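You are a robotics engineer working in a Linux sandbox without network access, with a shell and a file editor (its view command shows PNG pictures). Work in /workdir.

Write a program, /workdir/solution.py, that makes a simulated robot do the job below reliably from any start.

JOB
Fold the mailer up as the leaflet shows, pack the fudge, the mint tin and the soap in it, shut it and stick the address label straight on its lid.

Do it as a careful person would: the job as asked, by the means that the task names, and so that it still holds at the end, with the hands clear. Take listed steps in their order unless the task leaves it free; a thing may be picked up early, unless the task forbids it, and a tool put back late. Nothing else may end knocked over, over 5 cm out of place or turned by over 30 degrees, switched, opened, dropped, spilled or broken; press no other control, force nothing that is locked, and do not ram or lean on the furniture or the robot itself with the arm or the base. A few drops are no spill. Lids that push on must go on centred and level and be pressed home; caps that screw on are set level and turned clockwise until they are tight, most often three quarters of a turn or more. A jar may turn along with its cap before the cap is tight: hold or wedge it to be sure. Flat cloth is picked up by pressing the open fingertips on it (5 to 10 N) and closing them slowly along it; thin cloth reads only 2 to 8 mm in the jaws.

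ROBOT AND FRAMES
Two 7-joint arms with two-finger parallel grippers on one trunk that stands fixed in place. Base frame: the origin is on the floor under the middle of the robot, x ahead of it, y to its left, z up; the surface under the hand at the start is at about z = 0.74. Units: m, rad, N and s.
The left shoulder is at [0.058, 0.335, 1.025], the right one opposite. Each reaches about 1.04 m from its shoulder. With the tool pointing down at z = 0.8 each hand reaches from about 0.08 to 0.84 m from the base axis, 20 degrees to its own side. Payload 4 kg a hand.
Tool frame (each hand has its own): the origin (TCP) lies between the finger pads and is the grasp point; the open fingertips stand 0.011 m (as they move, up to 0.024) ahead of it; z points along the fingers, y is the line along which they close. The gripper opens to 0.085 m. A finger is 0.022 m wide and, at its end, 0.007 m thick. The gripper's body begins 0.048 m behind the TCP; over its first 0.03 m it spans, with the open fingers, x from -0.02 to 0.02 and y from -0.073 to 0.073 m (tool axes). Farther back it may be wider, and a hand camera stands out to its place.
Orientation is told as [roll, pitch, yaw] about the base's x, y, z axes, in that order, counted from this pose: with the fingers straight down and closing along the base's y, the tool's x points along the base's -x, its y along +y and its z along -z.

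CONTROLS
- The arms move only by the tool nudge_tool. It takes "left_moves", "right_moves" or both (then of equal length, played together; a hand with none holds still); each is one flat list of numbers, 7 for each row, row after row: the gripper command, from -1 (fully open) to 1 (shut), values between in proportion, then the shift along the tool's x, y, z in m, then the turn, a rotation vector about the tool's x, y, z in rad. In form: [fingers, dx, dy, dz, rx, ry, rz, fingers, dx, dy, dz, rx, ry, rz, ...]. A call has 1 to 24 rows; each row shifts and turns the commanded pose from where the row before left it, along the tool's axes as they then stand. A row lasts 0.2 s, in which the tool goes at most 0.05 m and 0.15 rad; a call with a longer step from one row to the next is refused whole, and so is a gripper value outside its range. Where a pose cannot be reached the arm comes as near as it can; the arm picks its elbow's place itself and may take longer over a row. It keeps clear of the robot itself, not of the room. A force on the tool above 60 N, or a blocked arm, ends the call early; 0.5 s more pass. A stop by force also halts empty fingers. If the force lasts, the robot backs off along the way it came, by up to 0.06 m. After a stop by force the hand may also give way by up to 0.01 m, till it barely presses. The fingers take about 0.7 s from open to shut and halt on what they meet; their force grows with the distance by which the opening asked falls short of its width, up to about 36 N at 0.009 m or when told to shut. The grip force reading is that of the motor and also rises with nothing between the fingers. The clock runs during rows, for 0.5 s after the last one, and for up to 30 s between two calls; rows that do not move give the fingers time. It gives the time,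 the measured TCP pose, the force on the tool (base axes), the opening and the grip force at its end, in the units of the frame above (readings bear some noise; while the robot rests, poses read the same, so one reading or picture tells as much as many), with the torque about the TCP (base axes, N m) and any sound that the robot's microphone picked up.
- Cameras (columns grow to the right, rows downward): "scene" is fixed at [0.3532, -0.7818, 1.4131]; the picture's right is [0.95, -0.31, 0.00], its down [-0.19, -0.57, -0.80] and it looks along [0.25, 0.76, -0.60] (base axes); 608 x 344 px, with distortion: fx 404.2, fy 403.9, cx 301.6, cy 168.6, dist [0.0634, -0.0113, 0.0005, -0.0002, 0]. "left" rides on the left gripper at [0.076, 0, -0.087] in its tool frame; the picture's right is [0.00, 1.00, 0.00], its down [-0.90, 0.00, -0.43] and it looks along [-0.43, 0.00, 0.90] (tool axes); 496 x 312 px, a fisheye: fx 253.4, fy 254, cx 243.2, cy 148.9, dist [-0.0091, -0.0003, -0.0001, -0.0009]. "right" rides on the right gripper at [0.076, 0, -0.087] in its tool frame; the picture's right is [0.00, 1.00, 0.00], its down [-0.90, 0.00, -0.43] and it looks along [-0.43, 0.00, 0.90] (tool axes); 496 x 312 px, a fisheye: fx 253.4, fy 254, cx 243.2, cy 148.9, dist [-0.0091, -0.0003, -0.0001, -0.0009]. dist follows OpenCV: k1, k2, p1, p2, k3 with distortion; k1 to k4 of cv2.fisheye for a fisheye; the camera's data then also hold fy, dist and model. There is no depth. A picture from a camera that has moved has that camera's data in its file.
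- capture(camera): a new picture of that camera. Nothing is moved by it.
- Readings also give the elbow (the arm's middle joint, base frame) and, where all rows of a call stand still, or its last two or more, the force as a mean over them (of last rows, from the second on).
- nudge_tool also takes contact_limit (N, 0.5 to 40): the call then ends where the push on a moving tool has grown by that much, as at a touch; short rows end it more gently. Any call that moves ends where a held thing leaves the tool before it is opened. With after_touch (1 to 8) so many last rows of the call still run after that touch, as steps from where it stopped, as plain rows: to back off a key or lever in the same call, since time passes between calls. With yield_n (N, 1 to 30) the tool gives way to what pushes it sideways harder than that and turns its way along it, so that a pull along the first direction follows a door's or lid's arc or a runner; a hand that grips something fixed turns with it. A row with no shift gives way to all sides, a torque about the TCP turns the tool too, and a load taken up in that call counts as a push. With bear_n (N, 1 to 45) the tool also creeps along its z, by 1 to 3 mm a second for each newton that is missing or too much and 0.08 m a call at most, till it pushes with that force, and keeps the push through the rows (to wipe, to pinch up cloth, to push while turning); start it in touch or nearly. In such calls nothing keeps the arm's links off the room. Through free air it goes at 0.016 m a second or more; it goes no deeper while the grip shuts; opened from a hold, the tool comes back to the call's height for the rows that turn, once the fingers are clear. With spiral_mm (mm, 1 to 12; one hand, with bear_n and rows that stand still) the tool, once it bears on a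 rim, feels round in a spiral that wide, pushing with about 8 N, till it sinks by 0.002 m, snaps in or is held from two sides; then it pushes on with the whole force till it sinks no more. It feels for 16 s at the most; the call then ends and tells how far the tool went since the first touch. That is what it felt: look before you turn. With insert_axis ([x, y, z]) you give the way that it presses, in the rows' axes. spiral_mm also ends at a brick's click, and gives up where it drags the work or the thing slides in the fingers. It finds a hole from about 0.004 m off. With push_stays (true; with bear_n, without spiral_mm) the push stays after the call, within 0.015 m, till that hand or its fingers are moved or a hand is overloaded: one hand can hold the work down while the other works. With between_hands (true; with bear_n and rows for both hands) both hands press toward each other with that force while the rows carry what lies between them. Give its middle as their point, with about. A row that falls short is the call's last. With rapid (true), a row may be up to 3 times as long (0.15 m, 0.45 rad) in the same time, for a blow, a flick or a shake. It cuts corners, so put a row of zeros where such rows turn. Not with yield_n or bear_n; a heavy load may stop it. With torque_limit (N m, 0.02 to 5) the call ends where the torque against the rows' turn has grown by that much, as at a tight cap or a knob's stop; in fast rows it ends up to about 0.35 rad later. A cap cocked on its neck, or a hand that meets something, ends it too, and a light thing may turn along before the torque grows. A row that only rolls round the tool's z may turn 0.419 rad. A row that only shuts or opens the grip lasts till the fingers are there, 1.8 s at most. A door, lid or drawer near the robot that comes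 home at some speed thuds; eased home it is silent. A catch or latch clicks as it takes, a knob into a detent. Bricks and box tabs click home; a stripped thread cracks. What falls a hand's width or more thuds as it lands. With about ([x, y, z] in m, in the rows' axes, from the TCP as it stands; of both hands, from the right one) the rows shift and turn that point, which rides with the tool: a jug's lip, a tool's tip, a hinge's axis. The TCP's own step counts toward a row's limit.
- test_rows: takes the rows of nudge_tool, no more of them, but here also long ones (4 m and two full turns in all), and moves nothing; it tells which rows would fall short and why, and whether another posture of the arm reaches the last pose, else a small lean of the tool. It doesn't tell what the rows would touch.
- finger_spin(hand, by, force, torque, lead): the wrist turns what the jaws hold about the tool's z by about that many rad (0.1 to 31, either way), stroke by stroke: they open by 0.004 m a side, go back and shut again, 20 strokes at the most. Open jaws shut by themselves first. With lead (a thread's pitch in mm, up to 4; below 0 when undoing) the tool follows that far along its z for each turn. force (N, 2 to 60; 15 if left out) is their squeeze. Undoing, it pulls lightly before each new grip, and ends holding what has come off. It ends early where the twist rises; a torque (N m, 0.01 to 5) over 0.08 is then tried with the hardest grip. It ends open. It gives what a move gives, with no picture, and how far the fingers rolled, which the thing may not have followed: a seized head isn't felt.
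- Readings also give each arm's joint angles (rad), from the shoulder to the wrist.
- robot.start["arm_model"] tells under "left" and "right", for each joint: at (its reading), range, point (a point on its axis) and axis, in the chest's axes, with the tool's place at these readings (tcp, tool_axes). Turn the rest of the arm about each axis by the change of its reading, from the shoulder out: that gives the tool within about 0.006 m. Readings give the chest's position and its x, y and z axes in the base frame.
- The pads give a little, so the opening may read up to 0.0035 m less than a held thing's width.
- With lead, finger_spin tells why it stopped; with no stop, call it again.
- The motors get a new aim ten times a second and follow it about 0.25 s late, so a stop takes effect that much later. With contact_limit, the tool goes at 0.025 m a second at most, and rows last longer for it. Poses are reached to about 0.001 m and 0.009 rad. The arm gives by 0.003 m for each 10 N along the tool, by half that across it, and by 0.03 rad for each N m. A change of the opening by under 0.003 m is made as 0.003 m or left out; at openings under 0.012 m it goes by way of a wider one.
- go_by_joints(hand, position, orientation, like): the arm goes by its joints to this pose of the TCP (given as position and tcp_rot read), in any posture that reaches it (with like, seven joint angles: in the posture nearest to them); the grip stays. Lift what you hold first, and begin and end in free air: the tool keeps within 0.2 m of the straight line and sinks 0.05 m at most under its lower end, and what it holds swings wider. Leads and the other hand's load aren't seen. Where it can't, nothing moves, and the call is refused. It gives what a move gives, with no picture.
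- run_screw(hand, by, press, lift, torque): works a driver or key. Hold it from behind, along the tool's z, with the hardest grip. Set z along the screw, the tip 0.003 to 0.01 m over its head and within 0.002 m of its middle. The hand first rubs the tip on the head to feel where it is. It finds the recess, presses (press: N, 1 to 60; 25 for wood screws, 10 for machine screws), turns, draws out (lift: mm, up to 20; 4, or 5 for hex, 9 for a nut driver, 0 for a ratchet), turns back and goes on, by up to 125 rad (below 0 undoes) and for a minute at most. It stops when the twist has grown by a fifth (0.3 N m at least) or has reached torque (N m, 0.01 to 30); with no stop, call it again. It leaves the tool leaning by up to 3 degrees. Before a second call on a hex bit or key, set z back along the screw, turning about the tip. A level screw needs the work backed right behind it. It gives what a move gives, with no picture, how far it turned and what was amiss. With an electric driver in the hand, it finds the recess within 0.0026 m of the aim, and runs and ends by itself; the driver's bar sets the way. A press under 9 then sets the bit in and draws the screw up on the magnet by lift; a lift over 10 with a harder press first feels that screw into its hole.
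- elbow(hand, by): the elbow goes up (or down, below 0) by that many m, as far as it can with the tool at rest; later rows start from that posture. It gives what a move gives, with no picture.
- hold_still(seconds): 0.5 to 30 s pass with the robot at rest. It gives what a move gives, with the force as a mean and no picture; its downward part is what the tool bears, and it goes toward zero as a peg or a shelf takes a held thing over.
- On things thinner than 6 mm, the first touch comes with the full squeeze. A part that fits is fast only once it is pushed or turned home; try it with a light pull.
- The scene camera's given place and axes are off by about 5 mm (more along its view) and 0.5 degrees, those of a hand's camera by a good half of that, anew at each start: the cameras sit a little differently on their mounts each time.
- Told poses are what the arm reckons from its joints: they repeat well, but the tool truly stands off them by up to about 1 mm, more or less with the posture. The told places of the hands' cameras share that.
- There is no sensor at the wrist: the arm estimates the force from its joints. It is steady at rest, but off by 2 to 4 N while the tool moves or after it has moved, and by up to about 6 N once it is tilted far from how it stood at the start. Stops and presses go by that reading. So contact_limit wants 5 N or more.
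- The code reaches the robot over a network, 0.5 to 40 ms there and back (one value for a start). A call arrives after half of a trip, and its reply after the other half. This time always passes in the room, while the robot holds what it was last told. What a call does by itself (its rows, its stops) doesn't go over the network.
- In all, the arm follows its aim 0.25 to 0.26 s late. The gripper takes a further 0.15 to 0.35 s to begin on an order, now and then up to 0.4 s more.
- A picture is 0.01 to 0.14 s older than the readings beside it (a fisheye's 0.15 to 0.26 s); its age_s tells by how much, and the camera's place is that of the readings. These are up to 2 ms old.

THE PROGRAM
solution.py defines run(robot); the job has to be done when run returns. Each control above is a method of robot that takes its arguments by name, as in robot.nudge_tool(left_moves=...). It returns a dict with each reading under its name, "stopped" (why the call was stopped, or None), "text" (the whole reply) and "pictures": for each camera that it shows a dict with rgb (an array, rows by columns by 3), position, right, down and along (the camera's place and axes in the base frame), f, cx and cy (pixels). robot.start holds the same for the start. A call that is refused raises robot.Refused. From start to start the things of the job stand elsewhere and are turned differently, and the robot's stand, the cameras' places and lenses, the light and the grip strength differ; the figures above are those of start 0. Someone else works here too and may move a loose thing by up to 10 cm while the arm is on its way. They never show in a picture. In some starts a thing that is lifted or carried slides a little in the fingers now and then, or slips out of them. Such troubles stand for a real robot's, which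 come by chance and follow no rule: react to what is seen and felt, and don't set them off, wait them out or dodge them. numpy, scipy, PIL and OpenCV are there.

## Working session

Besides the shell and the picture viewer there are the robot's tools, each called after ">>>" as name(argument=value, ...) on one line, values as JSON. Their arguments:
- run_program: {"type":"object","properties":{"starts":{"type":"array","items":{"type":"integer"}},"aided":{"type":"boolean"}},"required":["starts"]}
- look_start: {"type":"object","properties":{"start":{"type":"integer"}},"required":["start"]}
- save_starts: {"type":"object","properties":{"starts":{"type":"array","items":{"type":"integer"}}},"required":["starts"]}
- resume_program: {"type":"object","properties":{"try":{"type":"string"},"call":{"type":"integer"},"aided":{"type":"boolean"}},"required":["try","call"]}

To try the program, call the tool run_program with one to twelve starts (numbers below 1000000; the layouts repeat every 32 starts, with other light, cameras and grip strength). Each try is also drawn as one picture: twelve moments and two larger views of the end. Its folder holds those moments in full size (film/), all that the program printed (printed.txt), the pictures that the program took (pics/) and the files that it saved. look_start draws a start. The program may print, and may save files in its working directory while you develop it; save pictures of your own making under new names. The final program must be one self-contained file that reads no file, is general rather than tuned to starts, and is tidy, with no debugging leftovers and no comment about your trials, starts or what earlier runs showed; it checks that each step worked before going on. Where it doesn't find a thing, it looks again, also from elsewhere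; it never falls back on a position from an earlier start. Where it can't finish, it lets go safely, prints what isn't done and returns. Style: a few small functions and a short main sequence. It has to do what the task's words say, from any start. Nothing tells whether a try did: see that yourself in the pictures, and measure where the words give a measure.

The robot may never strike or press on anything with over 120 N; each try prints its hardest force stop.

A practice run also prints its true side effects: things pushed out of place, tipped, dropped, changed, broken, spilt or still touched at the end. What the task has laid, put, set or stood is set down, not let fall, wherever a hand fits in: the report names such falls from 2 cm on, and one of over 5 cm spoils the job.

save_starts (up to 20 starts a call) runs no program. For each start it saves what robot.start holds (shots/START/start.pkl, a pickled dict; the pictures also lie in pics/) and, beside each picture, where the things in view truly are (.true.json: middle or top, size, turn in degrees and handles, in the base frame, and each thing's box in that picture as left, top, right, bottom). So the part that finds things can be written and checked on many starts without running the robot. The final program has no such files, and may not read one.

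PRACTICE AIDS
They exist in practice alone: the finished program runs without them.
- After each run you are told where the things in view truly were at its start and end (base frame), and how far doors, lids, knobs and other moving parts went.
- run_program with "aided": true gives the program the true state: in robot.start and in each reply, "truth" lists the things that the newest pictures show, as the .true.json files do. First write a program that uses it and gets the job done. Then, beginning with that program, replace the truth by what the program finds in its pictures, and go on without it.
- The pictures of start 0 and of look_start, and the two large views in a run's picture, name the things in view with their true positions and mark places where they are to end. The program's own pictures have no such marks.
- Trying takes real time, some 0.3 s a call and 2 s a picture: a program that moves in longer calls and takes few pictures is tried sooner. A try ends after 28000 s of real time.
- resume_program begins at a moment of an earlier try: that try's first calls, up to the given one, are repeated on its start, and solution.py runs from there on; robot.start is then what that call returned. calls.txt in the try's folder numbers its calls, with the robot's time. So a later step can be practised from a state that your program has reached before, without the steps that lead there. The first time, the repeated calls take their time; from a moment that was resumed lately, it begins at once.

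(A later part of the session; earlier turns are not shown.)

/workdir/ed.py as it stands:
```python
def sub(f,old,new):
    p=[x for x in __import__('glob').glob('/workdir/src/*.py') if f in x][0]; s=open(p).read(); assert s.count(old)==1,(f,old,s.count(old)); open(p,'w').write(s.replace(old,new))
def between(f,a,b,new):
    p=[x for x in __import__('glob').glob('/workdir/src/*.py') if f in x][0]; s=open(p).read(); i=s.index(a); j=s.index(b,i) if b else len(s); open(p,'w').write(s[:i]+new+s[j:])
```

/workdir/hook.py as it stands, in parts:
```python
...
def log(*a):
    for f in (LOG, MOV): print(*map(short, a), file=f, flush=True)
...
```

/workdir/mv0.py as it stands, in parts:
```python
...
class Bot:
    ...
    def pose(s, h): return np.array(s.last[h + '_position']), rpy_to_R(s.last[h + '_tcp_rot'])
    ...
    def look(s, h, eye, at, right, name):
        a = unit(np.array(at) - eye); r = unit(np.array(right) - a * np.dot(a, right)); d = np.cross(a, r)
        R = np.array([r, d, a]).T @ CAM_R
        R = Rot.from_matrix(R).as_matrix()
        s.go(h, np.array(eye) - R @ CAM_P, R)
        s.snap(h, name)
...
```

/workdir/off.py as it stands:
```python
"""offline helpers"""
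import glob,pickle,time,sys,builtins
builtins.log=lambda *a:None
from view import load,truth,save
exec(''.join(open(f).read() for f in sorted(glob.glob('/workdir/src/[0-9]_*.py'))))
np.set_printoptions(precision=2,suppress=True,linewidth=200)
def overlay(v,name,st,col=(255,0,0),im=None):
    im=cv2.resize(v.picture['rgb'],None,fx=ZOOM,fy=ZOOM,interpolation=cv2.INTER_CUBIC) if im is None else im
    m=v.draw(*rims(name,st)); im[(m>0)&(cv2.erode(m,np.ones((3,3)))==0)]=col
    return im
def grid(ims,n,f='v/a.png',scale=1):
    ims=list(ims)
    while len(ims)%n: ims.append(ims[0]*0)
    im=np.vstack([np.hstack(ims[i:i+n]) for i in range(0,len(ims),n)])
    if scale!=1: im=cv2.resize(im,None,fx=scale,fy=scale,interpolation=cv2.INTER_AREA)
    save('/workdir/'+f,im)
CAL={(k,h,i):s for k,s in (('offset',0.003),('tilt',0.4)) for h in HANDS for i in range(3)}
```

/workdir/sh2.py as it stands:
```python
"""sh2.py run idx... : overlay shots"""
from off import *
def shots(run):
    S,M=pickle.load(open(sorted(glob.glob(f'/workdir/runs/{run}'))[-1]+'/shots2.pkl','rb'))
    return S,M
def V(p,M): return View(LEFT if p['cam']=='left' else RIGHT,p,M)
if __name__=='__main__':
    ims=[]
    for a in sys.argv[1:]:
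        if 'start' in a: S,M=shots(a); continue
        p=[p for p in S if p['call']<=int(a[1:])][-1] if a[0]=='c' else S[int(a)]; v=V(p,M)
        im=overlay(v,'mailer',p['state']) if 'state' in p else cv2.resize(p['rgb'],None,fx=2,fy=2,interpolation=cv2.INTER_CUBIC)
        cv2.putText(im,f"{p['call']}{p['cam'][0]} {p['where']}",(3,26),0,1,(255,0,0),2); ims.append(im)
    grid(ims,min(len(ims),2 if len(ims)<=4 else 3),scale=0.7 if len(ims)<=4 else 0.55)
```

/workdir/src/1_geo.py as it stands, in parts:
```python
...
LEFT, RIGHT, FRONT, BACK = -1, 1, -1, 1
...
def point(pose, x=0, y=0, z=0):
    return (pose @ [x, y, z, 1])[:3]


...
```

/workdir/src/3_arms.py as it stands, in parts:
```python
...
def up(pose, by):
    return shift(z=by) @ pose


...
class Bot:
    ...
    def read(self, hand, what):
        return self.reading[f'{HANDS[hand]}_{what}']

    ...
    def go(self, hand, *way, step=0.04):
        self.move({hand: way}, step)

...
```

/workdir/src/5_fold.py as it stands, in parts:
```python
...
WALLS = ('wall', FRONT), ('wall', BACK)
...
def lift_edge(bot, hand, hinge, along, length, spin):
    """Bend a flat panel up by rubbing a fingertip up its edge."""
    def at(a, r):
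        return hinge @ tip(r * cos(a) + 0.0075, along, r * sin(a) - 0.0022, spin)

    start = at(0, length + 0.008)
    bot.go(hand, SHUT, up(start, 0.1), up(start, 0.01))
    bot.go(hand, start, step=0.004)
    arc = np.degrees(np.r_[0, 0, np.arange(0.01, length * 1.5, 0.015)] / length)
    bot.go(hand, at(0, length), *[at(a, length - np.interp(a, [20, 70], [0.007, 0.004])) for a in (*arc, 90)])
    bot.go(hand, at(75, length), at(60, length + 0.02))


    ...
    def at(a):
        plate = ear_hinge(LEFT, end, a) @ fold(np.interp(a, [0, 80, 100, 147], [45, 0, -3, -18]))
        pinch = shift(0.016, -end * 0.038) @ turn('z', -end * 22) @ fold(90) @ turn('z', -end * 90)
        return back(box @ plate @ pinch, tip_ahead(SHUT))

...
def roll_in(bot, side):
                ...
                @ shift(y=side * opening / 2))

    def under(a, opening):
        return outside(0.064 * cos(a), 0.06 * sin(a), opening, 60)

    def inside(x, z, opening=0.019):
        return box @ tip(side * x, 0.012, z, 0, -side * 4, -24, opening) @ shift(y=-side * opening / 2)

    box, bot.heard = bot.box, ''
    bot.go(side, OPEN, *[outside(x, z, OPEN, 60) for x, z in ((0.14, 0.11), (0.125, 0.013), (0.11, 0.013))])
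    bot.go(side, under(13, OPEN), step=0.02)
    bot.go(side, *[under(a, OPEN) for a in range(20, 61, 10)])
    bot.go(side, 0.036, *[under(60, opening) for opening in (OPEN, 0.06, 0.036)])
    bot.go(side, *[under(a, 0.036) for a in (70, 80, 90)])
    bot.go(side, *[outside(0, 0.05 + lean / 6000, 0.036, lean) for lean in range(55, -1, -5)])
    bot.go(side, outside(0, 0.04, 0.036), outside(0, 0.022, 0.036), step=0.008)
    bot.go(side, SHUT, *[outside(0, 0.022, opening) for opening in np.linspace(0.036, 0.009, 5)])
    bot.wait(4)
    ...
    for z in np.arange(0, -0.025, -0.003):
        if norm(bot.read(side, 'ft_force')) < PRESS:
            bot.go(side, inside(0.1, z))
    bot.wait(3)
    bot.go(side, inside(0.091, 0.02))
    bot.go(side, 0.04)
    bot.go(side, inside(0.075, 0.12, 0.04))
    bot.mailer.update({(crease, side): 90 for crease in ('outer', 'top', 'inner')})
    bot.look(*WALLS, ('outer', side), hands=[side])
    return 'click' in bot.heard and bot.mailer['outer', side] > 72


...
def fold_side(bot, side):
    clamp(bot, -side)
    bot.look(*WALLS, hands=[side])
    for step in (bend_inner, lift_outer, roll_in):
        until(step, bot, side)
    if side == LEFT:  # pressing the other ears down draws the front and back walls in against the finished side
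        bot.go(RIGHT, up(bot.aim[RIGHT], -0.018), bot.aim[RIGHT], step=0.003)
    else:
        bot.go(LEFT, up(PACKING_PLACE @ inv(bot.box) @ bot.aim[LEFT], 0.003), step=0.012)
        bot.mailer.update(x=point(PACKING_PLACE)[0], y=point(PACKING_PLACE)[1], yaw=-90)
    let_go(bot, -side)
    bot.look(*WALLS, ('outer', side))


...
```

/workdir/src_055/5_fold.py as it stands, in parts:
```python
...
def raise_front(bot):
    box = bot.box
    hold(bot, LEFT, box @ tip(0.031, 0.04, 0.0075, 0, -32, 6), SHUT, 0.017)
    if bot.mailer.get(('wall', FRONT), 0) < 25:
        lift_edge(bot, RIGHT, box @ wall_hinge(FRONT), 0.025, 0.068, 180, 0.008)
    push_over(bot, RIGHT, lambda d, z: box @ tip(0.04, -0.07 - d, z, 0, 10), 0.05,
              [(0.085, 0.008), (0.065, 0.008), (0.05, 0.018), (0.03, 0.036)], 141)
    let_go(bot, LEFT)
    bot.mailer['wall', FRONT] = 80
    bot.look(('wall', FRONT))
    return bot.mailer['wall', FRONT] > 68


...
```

```bash
cd /workdir && ./mv 079_start152 280 306; python3 sh2.py 079_start152 c271 c279 c304 c330; grep -h "Lo=[0-9]*\(/[0-9]*\)\?$\|Ro=[0-9]*\(/[0-9]*\)\?$" runs/07[89]*/log.txt | grep -o "q.*" | awk '{print $1,$(NF-2),$(NF-1),$NF}' | tr '\n' ';'
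```

```text
280 roll_in:847 l:e0,0,0 F1,1,1 w85 g0 Rfe=90.7 Rbe=90.8 Ro=0.6 Rt=0.3 Lbe=89.6 F=86.7
281 roll_in:848 l:e1,0,0 F0,2,0 w85 g0 Li=90.6 Lt=7.0 Rbe=90.7 Lo=20.1 Lw=0.1
282 roll_in:849 l:e0,0,1 F0,4,0 w85 g1 | (0.521, 0.144, -82.0, 0) Rfe=90.9 Lt=6.9 Rbe=90.9 Lo=56.8
283 roll_in:850 l:e0,0,0 F-1,2,0 w36 g0 Rfe=90.8 Rbe=90.8 Ro=0.7 Lo=57.2
284 roll_in:851 l:e0,1,1 F0,3,0 w36 g0 Lo=88.2
285 roll_in:852 l:e1,1,1 F0,2,-2 w37 g1 Lt=9.8 Li=122.6 Rfe=90.9 Lo=89.5 Lfe=90.0 Lbe=89.8
286 roll_in:853 l:e0,0,1 F-1,3,2 w37 g2 Li=137.1 Lo=90.3 Rfe=90.8 Lt=13.2 Lbe=90.1 Lfe=90.1 B=84.9
287 roll_in:854 l:e0,1,0 F0,1,-2 w12 g12 | (0.521, 0.146, -83.0, 0) Li=124.7 Lo=90.4 Lt=51.1 Rfe=89.6 Lbe=90.0 Lfe=90.0 Rbe=89.7 Ro=0.6
288 roll_in:855 | (0.521, 0.144, -82.0, 0) Li=120.5 Lt=59.1 Rfe=90.7 Lbe=89.9 Lfe=89.9 Rbe=90.8
289 roll_in:856 l:e0,-1,1 F0,-2,-2 w20 g1 | (0.521, 0.148, -83.0, 0) Li=123.8 Lt=50.3 Rfe=88.2 Lfe=90.0 Lbe=90.0 Rbe=88.2
290 roll_in:857 l:e1,-3,1 F1,-4,-1 w20 g2 | (0.52, 0.152, -83.0, 0) Lo=90.5 Lt=52.7 Rfe=86.1 Rbe=86.2
291 roll_in:858 l:e0,-4,7 F-2,-4,14 w14 g3 Lo=90.2 Li=104.4 Rfe=85.2 Lfe=89.8 Lbe=89.8 Lt=75.8 Rbe=85.4 F=87.4
292 roll_in:861 l:e1,-4,10 F-3,-4,19 w14 g2 Lo=90.3 Li=99.8 Rfe=85.0 Lt=80.5 Rbe=85.2
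   >> 292 roll_in:861 heard: click, click
293 roll_in:861 l:e1,-4,12 F-2,-3,23 w14 g2 Li=93.5 Rfe=84.8 Lbe=89.9 Lt=86.8 Rbe=85.0 F=87.5
294 roll_in:861 l:e1,-4,15 F-4,-2,29 w13 g2 Li=91.3 Rfe=84.6 Lfe=90.0 Lbe=90.0 Lt=89.0 Rbe=84.8
295 roll_in:861 l:e1,-4,18 F-5,-1,36 w13 g2 Lo=90.4 Li=87.6 Rfe=84.5 Lt=92.7 Rbe=84.7 F=87.6
296 roll_in:861 l:e1,-4,20 F-6,0,40 w13 g1 Li=86.4 Lt=94.0
297 roll_in:861 l:e1,-4,23 F-7,1,47 w13 g1 Li=86.3 Rfe=84.4 Rbe=84.6 F=87.7
298 roll_in:862 | (0.521, 0.152, -83.0, 0) Rfe=84.3 F=87.8
299 roll_in:863 l:e0,0,0 F1,0,-2 w13 g0 | (0.523, 0.148, -84.0, 1) Lo=89.6 Li=87.1 Rfe=86.7 Lfe=89.5 Lt=93.3 Lbe=89.5 Rbe=87.0 Ro=0.8 F=87.7
300 roll_in:864 l:e0,0,0 F1,1,-2 w40 g0 | (0.522, 0.146, -83.0, 0) Lt=92.3 Rfe=88.6 Rbe=88.8 Ro=0.7
301 roll_in:865 l:e0,0,1 F0,2,-1 w40 g0 Rfe=89.0 Rbe=89.2
302 look:457 l:e0,1,0 F1,0,0 w40 g0 B=86
  look 304 (521,146,-82.7) q0.98 err -0.9,-0.4,0.3 F=95/88 B=86/86 Lo=71
305 roll_in:847 l:e0,0,0 F0,2,1 w85 g0 Rfe=89.4 Rbe=89.5
306 roll_in:848 l:e-1,0,0 F1,2,0 w85 g0
q1.00 F=90/88 B=84/85 Lo=82;q0.99 F=92 B=89 Lo=88/90;q0.98 F=90/91 B=89/89 Ro=89;q0.98 F=91 B=90 Ro=89/90;q0.99 F=91/88 B=85/85 Lo=85;q0.99 F=90 B=89 Lo=89/90;q0.99 F=93/91 B=90/89 Ro=89;q0.98 F=91 B=90 Ro=89/90;q0.98 F=95/88 B=86/86 Lo=85;q0.98 F=95 B=90 Lo=90/90;q0.96 F=90/91 B=90/90 Ro=89;q0.97 F=91 B=90 Ro=90/90;q0.99 F=91/88 B=87/86 Lo=88;q0.99 F=92 B=90 Lo=88/90;q0.98 F=90/91 B=90/90 Ro=89;q0.99 F=94 B=90 Ro=89/90;q0.99 F=95/88 B=86/86 Lo=88;q0.99 F=93 B=90 Lo=90/90;q1.00 F=91/91 B=90/90 Ro=89;q0.99 F=93 B=90 Ro=89/90;q0.99 F=90/88 B=86/86 Lo=88;q1.00 F=91 B=90 Lo=89/90;q0.99 F=90/91 B=90/90 Ro=89;q0.99 F=92 B=90 Ro=89/90;q1.00 F=89/87 B=84/84 Lo=79;q0.99 F=92 B=88 Lo=89/90;q0.99 F=89/91 B=89/89 Ro=89;q0.99 F=90 B=90 Ro=89/90;q0.98 F=87/87 B=85/85 Lo=88;q0.99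 F=91 B=90 Lo=90/90;q0.99 F=89/91 B=90/90 Ro=89;q1.00 F=92 B=90 Ro=89/90;q1.00 F=93/88 B=86/86 Lo=84;q1.00 F=93 B=90 Lo=89/90;q0.99 F=90/91 B=90/90 Ro=89;q0.97 F=92 B=90 Ro=89/90;q0.98 F=95/88 B=86/86 Lo=88;q0.99 F=95 B=90 Lo=90/90;q0.97 F=92/91 B=91/90 Ro=89;q0.96 F=91 B=91 Ro=89/90;q0.99 F=89/87 B=85/85 Lo=81;q0.98 F=93 B=90 Lo=88/90;q0.95 F=90/91 B=90/90 Ro=90;q0.99 F=91 B=90 Ro=90/90;q0.98 F=89/87 B=86/86 Lo=89;q0.98 F=91 B=91 Lo=90/90;q0.98 F=91/91 B=91/90 Ro=90;q0.97 F=92 B=91 Ro=91/90;q0.98 F=97/88 B=85/86 Lo=77;q0.96 F=92 B=89 Lo=88/90;q0.93 F=90/90 B=90/89 Ro=90;q0.99 F=92 B=90 Ro=89/90;q0.98 F=87/88 B=86/86 Lo=88;q0.99 F=92 B=90 Lo=89/90;q0.99 F=91/91 B=90/89 Ro=89;q0.99 F=91 B=90 Ro=89/90;q0.99 F=99/87 B=85/86 Lo=78;q0.99 F=91 B=90 Lo=89/90;q0.99 F=89/91 B=90/90 Ro=89;q0.99 F=91 B=90 Ro=88/90;q0.99 F=92/87 B=85/85 Lo=81;q0.99 F=92 B=91 Lo=89/90;q0.99 F=90/91 B=91/91 Ro=89;q0.94 F=95 B=91 Ro=89/90;q0.99 F=92/88 B=85/85 Lo=84;q0.99 F=92 B=89 Lo=89/90;q0.98 F=90/91 B=89/89 Ro=89;q0.99 F=92 B=90 Ro=89/90;q0.98 F=95/88 B=85/85 Lo=88;q0.98 F=95 B=90 Lo=89/90;q0.98 F=91/91 B=90/90 Ro=89;q0.94 F=93 B=90 Ro=89/90;q0.99 F=90/88 B=85/86 Lo=82;q0.99 F=92 B=90 Lo=89/90;q0.99 F=92/91 B=90/90 Ro=89;q0.99 F=91 B=90 Ro=89/90;q0.97 F=95/87 B=86/86 Lo=84;q0.99 F=93 B=91 Lo=91/90;q0.98 F=91/91 B=91/91 Ro=89;q0.95 F=94 B=91 Ro=89/90;q0.99 F=88/88 B=87/86 Lo=87;q0.99 F=90 B=90 Lo=90/90;q0.99 F=91/88 B=86/86 Lo=88;q0.97 F=91 B=90 Lo=90/90;q0.92 F=90/91 B=90/90 Ro=88;q0.97 F=95 B=91 Ro=91/90;q0.98 F=95/88 B=86/86 Lo=71;q0.99 F=94/88 B=86/87 Lo=85;q0.99 F=90/88 B=87/87 Lo=85;
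```

View /workdir/v/a.png

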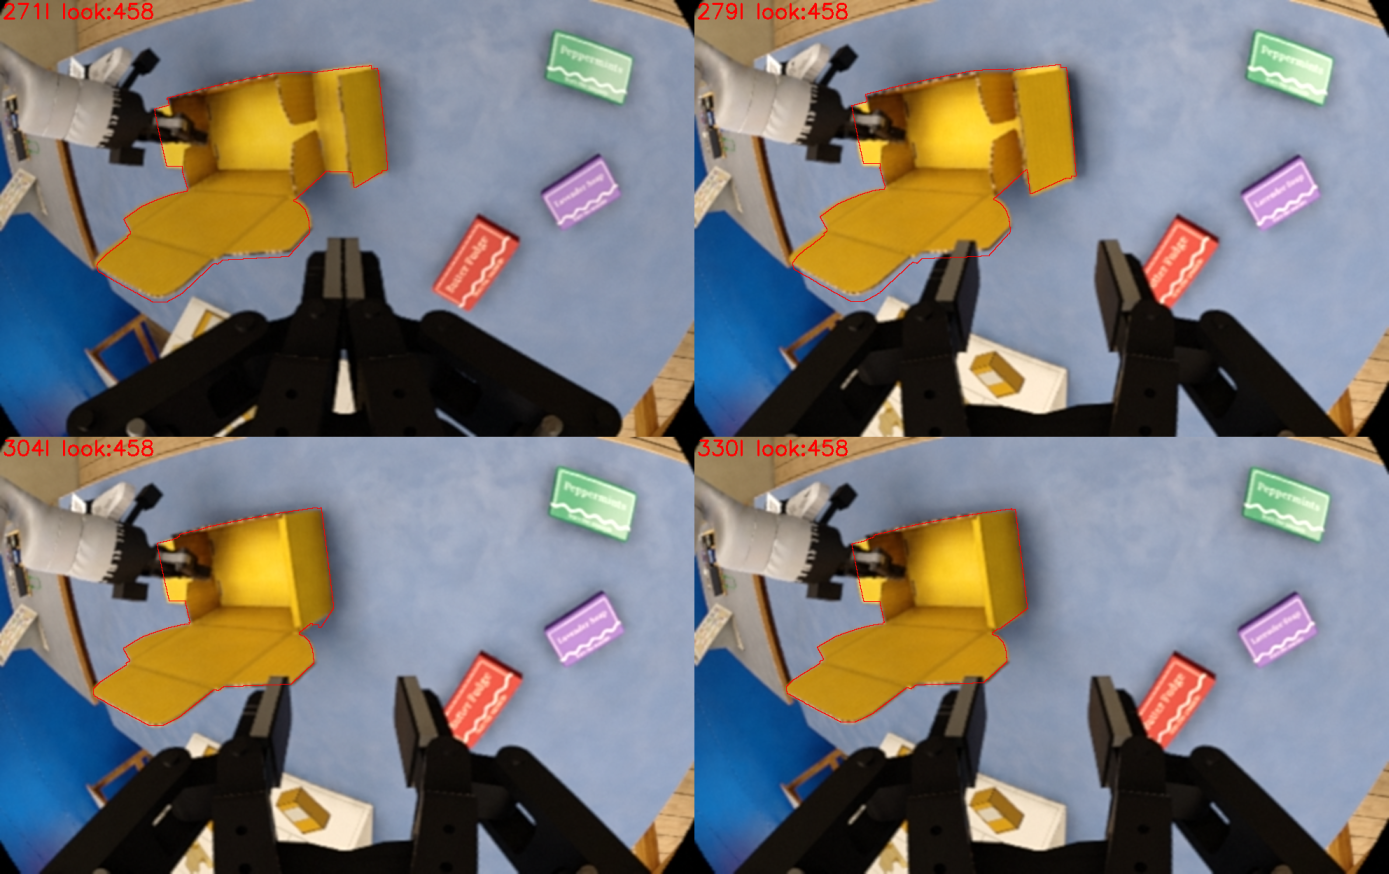

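```bash
cd /workdir && python3 - <<'E'
import glob,re
for f in sorted(glob.glob('runs/07[89]*/moves.txt')+glob.glob('runs/065*/moves.txt')):
    L=[l for l in open(f) if re.match(r'\d+ lift_edge',l)]; o=''
    for i in range(0,len(L),4):
        a,b=L[i+1],L[i+2]; m=re.search(r' ([lr]):e(\S+) F(\S+)',a); m0=re.search(r' ([lr]):e(\S+) F(\S+)',L[i])
        ang=re.search(r'(Lbe|Lfe|Li|Ri)=(\d+)',b)
        o+=f" | {m[1]} ez{m[2].split(',')[2]:>2} dF{int(m[3].split(',')[2])-int(m0[3].split(',')[2]):2d} {ang[0] if ang else '------':7s}"
    print(f[5:17],o)
E
sed -n 298,304p runs/079_start147/calls.txt | cut -c1-400; python3 sh2.py 079_start147 c299 c311 078_start115 c299 c311
```

```text
065_start102  | l ez 1 dF 1 Lbe=88  | l ez 1 dF 3 Lfe=89  | l ez 1 dF 1 Li=74   | r ez 1 dF 2 Ri=77  
065_start103  | l ez 1 dF 1 Lbe=88  | l ez 1 dF 0 Lfe=88  | l ez 1 dF 1 Li=70   | r ez 1 dF 2 Ri=74  
065_start104  | l ez 0 dF 1 Lbe=88  | l ez 0 dF 2 Lfe=90  | l ez 1 dF 3 Li=71   | r ez 1 dF 0 Ri=73  
065_start106  | l ez 1 dF 0 Lbe=89  | l ez 1 dF 4 Lfe=91  | l ez 0 dF 0 Li=72   | r ez 0 dF 0 Ri=73  
065_start107  | l ez 1 dF 2 Lbe=88  | l ez 1 dF 2 Lfe=90  | l ez 1 dF 3 Li=74   | r ez 1 dF 2 Ri=73  
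065_start109  | l ez 1 dF 5 Lbe=90  | l ez 1 dF 0 Lfe=90  | l ez 0 dF 1 Li=70   | r ez 0 dF 0 Ri=70  
065_start110  | l ez 1 dF 2 Lbe=90  | l ez 1 dF 3 Lfe=89  | l ez 1 dF 0 Li=72   | r ez 1 dF 1 Ri=78  
065_start111  | l ez 1 dF 3 Lbe=89  | l ez 1 dF-3 Lfe=91  | l ez 1 dF 1 Li=76   | r ez 1 dF 2 Ri=73  
065_start112  | l ez 1 dF 1 Lbe=90  | l ez 1 dF 2 Lfe=92  | l ez 1 dF 2 Li=74   | r ez 1 dF 2 Ri=70  
065_start97/  | l ez 2 dF 6 Lbe=88  | l ez 1 dF 7 Lfe=89  | l ez 1 dF 2 Li=69  
065_start98/  | l ez 0 dF 0 Lbe=90  | l ez 0 dF 1 Lfe=90  | l ez 0 dF 1 Li=72   | r ez 1 dF 1 Ri=74  
065_start99/  | l ez 0 dF 1 Lbe=90  | l ez 1 dF 2 Lfe=91  | l ez 0 dF 2 Li=71   | r ez 1 dF 2 Ri=77  
078_start113  | l ez 1 dF 2 Lbe=88  | l ez 1 dF 3 Lfe=90  | l ez 1 dF 3 Li=71   | r ez 1 dF 0 Ri=74  
078_start114  | l ez 1 dF 2 Lbe=88  | l ez 1 dF 1 Lfe=88  | l ez 0 dF 4 Li=76   | r ez 1 dF 2 Ri=75  
078_start115  | l ez 1 dF 2 Lbe=88  | l ez 1 dF 1 Lfe=91  | l ez 1 dF 3 Li=73   | r ez 1 dF 3 Ri=74  
078_start116  | l ez 0 dF-3 Lbe=89  | l ez 1 dF 0 Lfe=92  | l ez 0 dF 4 Li=69   | r ez 0 dF 0 Ri=73  
078_start117  | l ez 1 dF 1 Lbe=90  | l ez 1 dF 3 Lfe=90  | l ez 1 dF 0 Li=73   | r ez 1 dF 1 Ri=74  
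078_start118 
078_start119  | l ez 1 dF 2 Lbe=88  | l ez 1 dF 1 Lfe=90  | l ez 1 dF 1 Li=70   | r ez 1 dF 4 Ri=73  
078_start121  | l ez 1 dF 1 Lbe=88  | l ez 1 dF 0 Lfe=90  | l ez 1 dF 4 Li=73   | r ez 0 dF 1 Ri=73  
078_start122  | l ez 1 dF 1 Lbe=90  | l ez 1 dF 1 Lfe=90  | l ez 1 dF 2 Li=75   | r ez 1 dF 2 Ri=73  
078_start123  | l ez 1 dF 4 Lbe=87  | l ez 0 dF 4 Lfe=89  | l ez 1 dF 2 Li=72   | r ez 0 dF 1 Ri=72  
078_start124  | l ez 1 dF-1 Lbe=90  | l ez 1 dF 1 Lfe=92  | l ez 0 dF 1 Li=76   | r ez 1 dF 2 Ri=74  
078_start125  | l ez 1 dF 2 Lbe=86  | l ez 1 dF 1 Lfe=89  | l ez 0 dF 1 Li=73   | r ez 1 dF 3 Ri=75  
079_start126  | l ez 1 dF 2 Lbe=89  | l ez 1 dF 0 Lfe=89  | l ez 1 dF 2 Li=72   | r ez 1 dF 2 Ri=76  
079_start127  | l ez 1 dF 3 Lbe=86  | l ez 1 dF 3 Lfe=88  | l ez 1 dF 4 Li=73   | r ez 1 dF 1 Ri=77  
079_start128  | l ez 1 dF-1 Lbe=89  | l ez 1 dF 1 Lfe=90  | l ez 1 dF 3 Li=71   | r ez 1 dF 1 Ri=76  
079_start129  | l ez 1 dF 3 Lbe=88  | l ez 0 dF 1 Lfe=90  | l ez 1 dF-1 Li=71   | r ez 1 dF 4 Ri=73  
079_start132  | l ez 1 dF 1 Lbe=88  | l ez 1 dF 0 Lfe=90  | l ez 1 dF 1 Li=68   | r ez 0 dF 1 Ri=76  
079_start133  | l ez 0 dF 0 Lbe=89  | l ez 0 dF 0 Lfe=90  | l ez 1 dF 2 Li=75   | r ez 1 dF 2 Ri=76  
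079_start137  | l ez 1 dF 1 Lbe=89  | l ez 1 dF 1 Lfe=89  | l ez 1 dF 2 Li=72   | r ez 0 dF 1 Ri=76  
079_start139  | l ez 0 dF-1 Lbe=86  | l ez-0 dF 0 Lfe=91  | l ez 0 dF 0 Li=75   | r ez 1 dF 3 Ri=76  
079_start140  | l ez 1 dF 0 Lbe=89  | l ez 0 dF 2 Lfe=90  | l ez 0 dF 2 Li=72   | r ez 2 dF 4 Ri=78  
079_start147  | l ez 1 dF 0 Lbe=88  | l ez 1 dF 2 Lfe=89  | l ez 0 dF 0 Li=74   | r ez 0 dF-1 ------  | r ez-0 dF 0 ------  | r ez 0 dF 0 ------ 
079_start150  | l ez 0 dF 2 Lbe=90  | l ez 1 dF 2 Lfe=92  | l ez 1 dF 0 Li=66   | r ez 1 dF 1 Ri=72  
079_start152  | l ez 1 dF 2 Lbe=88  | l ez 1 dF 2 Lfe=91  | l ez 1 dF 3 Li=72  
298 544.9 s hold_still
299 544.9 s capture
300 548.8 s nudge_tool
301 549.9 s nudge_tool
302 552.4 s nudge_tool
303 553.4 s nudge_tool
304 554.8 s nudge_toolTraceback (most recent call last):
  File "/workdir/sh2.py", line 10, in <module>
    if 'start' in a: S,M=shots(a); continue
                         ~~~~~^^^
  File "/workdir/sh2.py", line 4, in shots
    S,M=pickle.load(open(sorted(glob.glob(f'/workdir/runs/{run}'))[-1]+'/shots2.pkl','rb'))
                    ~~~~^^^^^^^^^^^^^^^^^^^^^^^^^^^^^^^^^^^^^^^^^^^^^^^^^^^^^^^^^^^^^^^^^^
FileNotFoundError: [Errno 2] No such file or directory: '/workdir/runs/078_start115/shots2.pkl'
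```

View /workdir/v/a.png

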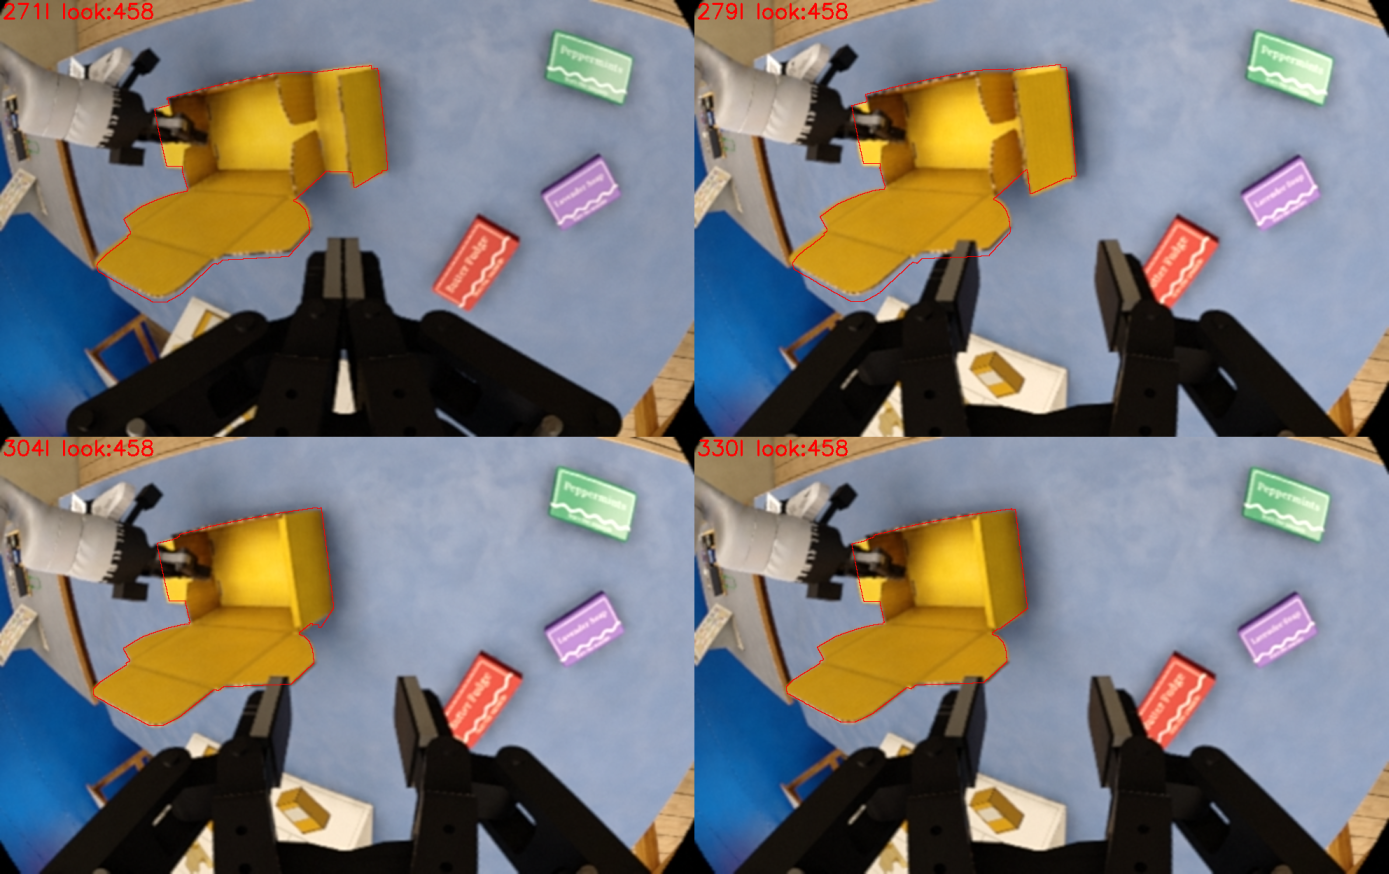

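```bash
cd /workdir && python3 - <<'E'
from ed import *
sub('5_', '''    bot.go(hand, start, step=0.004)
    arc = np.degrees(np.r_[0, 0, np.arange(0.01, length * 1.5, 0.015)] / length)
    bot.go(hand, at(0, length), *[at(a, length - np.interp(a, [20, 70], [0.007, 0.004])) for a in (*arc, 90)])
''', '''    for z in (0.002, 0.001, 0, -0.001, -0.002, -0.003, -0.004, 0.004): bot.go(hand, up(start, z), step=0.004); log('   feel', z * 1000, (point(bot.pose(hand)) - point(start))[2] * 1000, bot.read(hand, 'ft_force')[2])  # DEV
    bot.go(hand, up(start, -0.003), step=0.004)
    log('   felt', (point(bot.pose(hand)) - point(start))[2] * 1000)  # DEV
    hinge = up(hinge, (point(bot.pose(hand)) - point(start))[2] - 0.0005)  # just touching the table as it was felt
    arc = np.degrees(np.r_[0, 0, np.arange(0.01, length * 1.5, 0.015)] / length)
    bot.go(hand, at(0, length + 0.008), at(0, length),
           *[at(a, length - np.interp(a, [20, 70], [0.007, 0.004])) for a in (*arc, 90)])
''')
sub('5_', "    box, bot.heard = bot.box, ''\n", "    box = bot.box\n")
sub('5_', """    bot.look(*WALLS, ('outer', side), hands=[side])
    return 'click' in bot.heard and bot.mailer['outer', side] > 72""", """    bot.look(('wall', BACK), ('outer', side), hands=[side])
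    return 'click' in bot.heard and bot.mailer['outer', side] > 60""")
sub('5_', """    bot.look(*WALLS, hands=[side])
    for step""", """    bot.look(*WALLS, hands=[side])
    bot.heard = ''
    for step""")
E
cat > x1.py <<'E'


def STEPS():
    def side(bot): fold_side(bot, RIGHT)
    return [side, pack_goods, shut_mailer, label_mailer]
E
./mk2 resume=079_start147:293 x1.py; ls runs/*/shots2.pkl | tr '\n' ' '; cat ev.py
```

```text
1266 lines
runs/053_start27/shots2.pkl runs/053_start29/shots2.pkl runs/053_start6/shots2.pkl runs/054_start6/shots2.pkl runs/055_start27/shots2.pkl runs/055_start29/shots2.pkl runs/055_start6/shots2.pkl runs/056_start6/shots2.pkl runs/057_start65/shots2.pkl runs/057_start67/shots2.pkl runs/057_start83/shots2.pkl runs/057_start86/shots2.pkl runs/057_start88/shots2.pkl runs/057_start95/shots2.pkl runs/059_start64/shots2.pkl runs/060_start64/shots2.pkl runs/061_start64/shots2.pkl runs/062_start106/shots2.pkl runs/062_start109/shots2.pkl runs/062_start110/shots2.pkl runs/062_start97/shots2.pkl runs/062_start99/shots2.pkl runs/063_start103/shots2.pkl runs/063_start104/shots2.pkl runs/063_start110/shots2.pkl runs/065_start97/shots2.pkl runs/066_start109/shots2.pkl runs/067_start98/shots2.pkl runs/068_start109/shots2.pkl runs/069_start98/shots2.pkl runs/070_start109/shots2.pkl runs/071_start98/shots2.pkl runs/072_start98/shots2.pkl runs/073_start98/shots2.pkl runs/074_start98/shots2.pkl runs/075_start109/shots2.pkl runs/076_start98/shots2.pkl runs/077_start98/shots2.pkl runs/078_start118/shots2.pkl runs/079_start147/shots2.pkl runs/079_start152/shots2.pkl """ev.py run : re-run track on all looks, from true state rounded"""
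from sh2 import *
src=open('hook.py').read(); exec(src[src.index('KEY = '):src.index('class Spy')])
def truths(run):
    out={}; cur={}
    inv_={nm(k):k for k in KEY.values()}
    for l in open(sorted(glob.glob(f'/workdir/runs/{run}'))[-1]+'/moves.txt'):
        if not l[0].isdigit(): continue
        m=re.search(r'\| \(([^)]*)\)',l)
        if m: a=list(map(float,m[1].split(','))); cur.update(x=a[0],y=a[1],yaw=a[2])
        for k,v in re.findall(r' ([A-Za-z]+)=(-?\d+)',l): cur[inv_[k]]=float(v)
        out[int(l.split()[0])]=dict(cur)
    return out
def recal(S):
    M={}; vs=[V(p,M) for p in S[:8]]; st=find(vs[:2],'mailer'); r=fit(vs,'mailer',st,{**PLACE,**CAL}); M={k:r[k] for k in CAL}
    t=[t for p in S[:8] for t in p['truth'] if t['name']=='mailer'][0]
    return M,f" cal q{st['agreement']:.2f} {r['agreement']:.2f} {np.array([(r['x']-t['centre'][0])*1000,(r['y']-t['centre'][1])*1000,wrap(r['yaw']-t['yaw'])]).round(1)}"
def one(run):
    S,M=shots(run); M,o=recal(S); i=0; E=[]
    while i<len(S):
        p=S[i]; g=[p]; i+=1
        if 'state' not in p: continue
        if i<len(S) and S[i]['call']==p['call']+1: g.append(S[i]); i+=1
        if p['call']<int(sys.argv[1]): continue
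        seen={t['name']:t for q in g for t in q['truth']}
        if 'mailer' not in seen: continue
        t=dict(x=seen['mailer']['centre'][0],y=seen['mailer']['centre'][1],yaw=seen['mailer']['yaw'])
        t.update({KEY[n[7:]]:v['now'] for n,v in seen.items() if 'now' in v})
        st={**p['state'],**{k:(v+0.004 if k in('x','y') else v+2 if k=='yaw' else v-5 if k in p['creases'] else v) for k,v in t.items()}}
        r=track([V(q,M) for q in g],'mailer',st,p['creases'])
        e=[(r['x']-t['x'])*1000,(r['y']-t['y'])*1000,wrap(r['yaw']-t['yaw']),r['agreement']]; E.append(e)
        bad=[f"{nm(c)}={r[c]:.0f}/{t[c]:.0f}" for c in p['creases'] if c in t and abs(r[c]-t[c])>7]
        if bad or max(map(abs,e[:2]))>3.5 or abs(e[2])>1.8 or e[3]<.8: o+=f"\n   {p['call']} {len(g)} {np.array(e)} {' '.join(bad)}"
    return f'{run} mean {np.mean(E,0)} sd {np.std(E,0)}'+o
if __name__=='__main__':
    import multiprocessing; cv2.setNumThreads(1)
    for o in multiprocessing.Pool(2).imap(one,sys.argv[2:]): print(o)
```

>>> resume_program(try="079_start147", call=293, aided=true)

```text
start 147: the program ran to its end; ended at 1001 s after 276 calls; force stops 0; side effects: none; picture: runs/080_start147/film.png
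truly, at the start (base frame, m): mailer middle [0.55, -0.092, 0.741], turned -77.0 degrees; fudge middle [0.611, 0.241, 0.748], turned -161.0 degrees; mailer inside top [0.554, -0.091, 0.743], turned -77.0 degrees; mint tin middle [0.575, 0.364, 0.748], turned 138.0 degrees; soap middle [0.728, 0.177, 0.748], turned 177.0 degrees; address label middle [0.718, -0.457, 0.816], turned -52.0 degrees; mailer right front ear middle [0.488, -0.231, 0.741], turned to -0.0 degrees (shut 90.0, open 0.0); mailer right outer wall middle [0.58, -0.222, 0.741], turned to -0.0 degrees (shut 90.0, open 0.0); mailer right wall top middle [0.588, -0.259, 0.741], turned to 0.0 degrees (shut 90.0, open 0.0); mailer front wall middle [0.46, -0.113, 0.741], turned to 0.0 degrees (shut 90.0, open 0.0); mailer right inner wall middle [0.597, -0.295, 0.741], turned to 0.0 degrees (shut 90.0, open 0.0); mailer right back ear middle [0.667, -0.19, 0.741], turned to 0.0 degrees (shut 90.0, open 0.0); mailer left inner wall middle [0.504, 0.111, 0.741], turned to 0.0 degrees (shut 90.0, open 0.0); mailer back wall middle [0.642, -0.071, 0.741], turned to -0.0 degrees (shut 90.0, open 0.0); mailer left wall top middle [0.512, 0.075, 0.741], turned to 0.0 degrees (shut 90.0, open 0.0); mailer left front ear middle [0.434, 0.006, 0.741], turned to -0.0 degrees (shut 90.0, open 0.0)
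truly, at the end (base frame, m): address label middle [0.535, 0.008, 0.811], turned -91.0 degrees
truly, parts that move: mailer right front ear turns from 90 (shut) to 0 (open) degrees: -0 at the start, -5.1 to 156.5 on the way, 89.6 at the end; mailer right outer wall turns from 90 (shut) to 0 (open) degrees: -0 at the start, -0 to 90.5 on the way, 89.6 at the end; mailer right wall top turns from 90 (shut) to 0 (open) degrees: 0 at the start, 0 to 94 on the way, 90.5 at the end; mailer front wall turns from 90 (shut) to 0 (open) degrees: 0 at the start, 0 to 143.8 on the way, 89.4 at the end; mailer right inner wall turns from 90 (shut) to 0 (open) degrees: 0 at the start, -0.1 to 154.6 on the way, 88.9 at the end; mailer right back ear turns from 90 (shut) to 0 (open) degrees: 0 at the start, -5 to 150.6 on the way, 89.5 at the end; mailer left inner wall turns from 90 (shut) to 0 (open) degrees: 0 at the start, 0 to 154.5 on the way, 89.6 at the end; mailer back wall turns from 90 (shut) to 0 (open) degrees: -0 at the start, -0 to 143.6 on the way, 90.3 at the end
```

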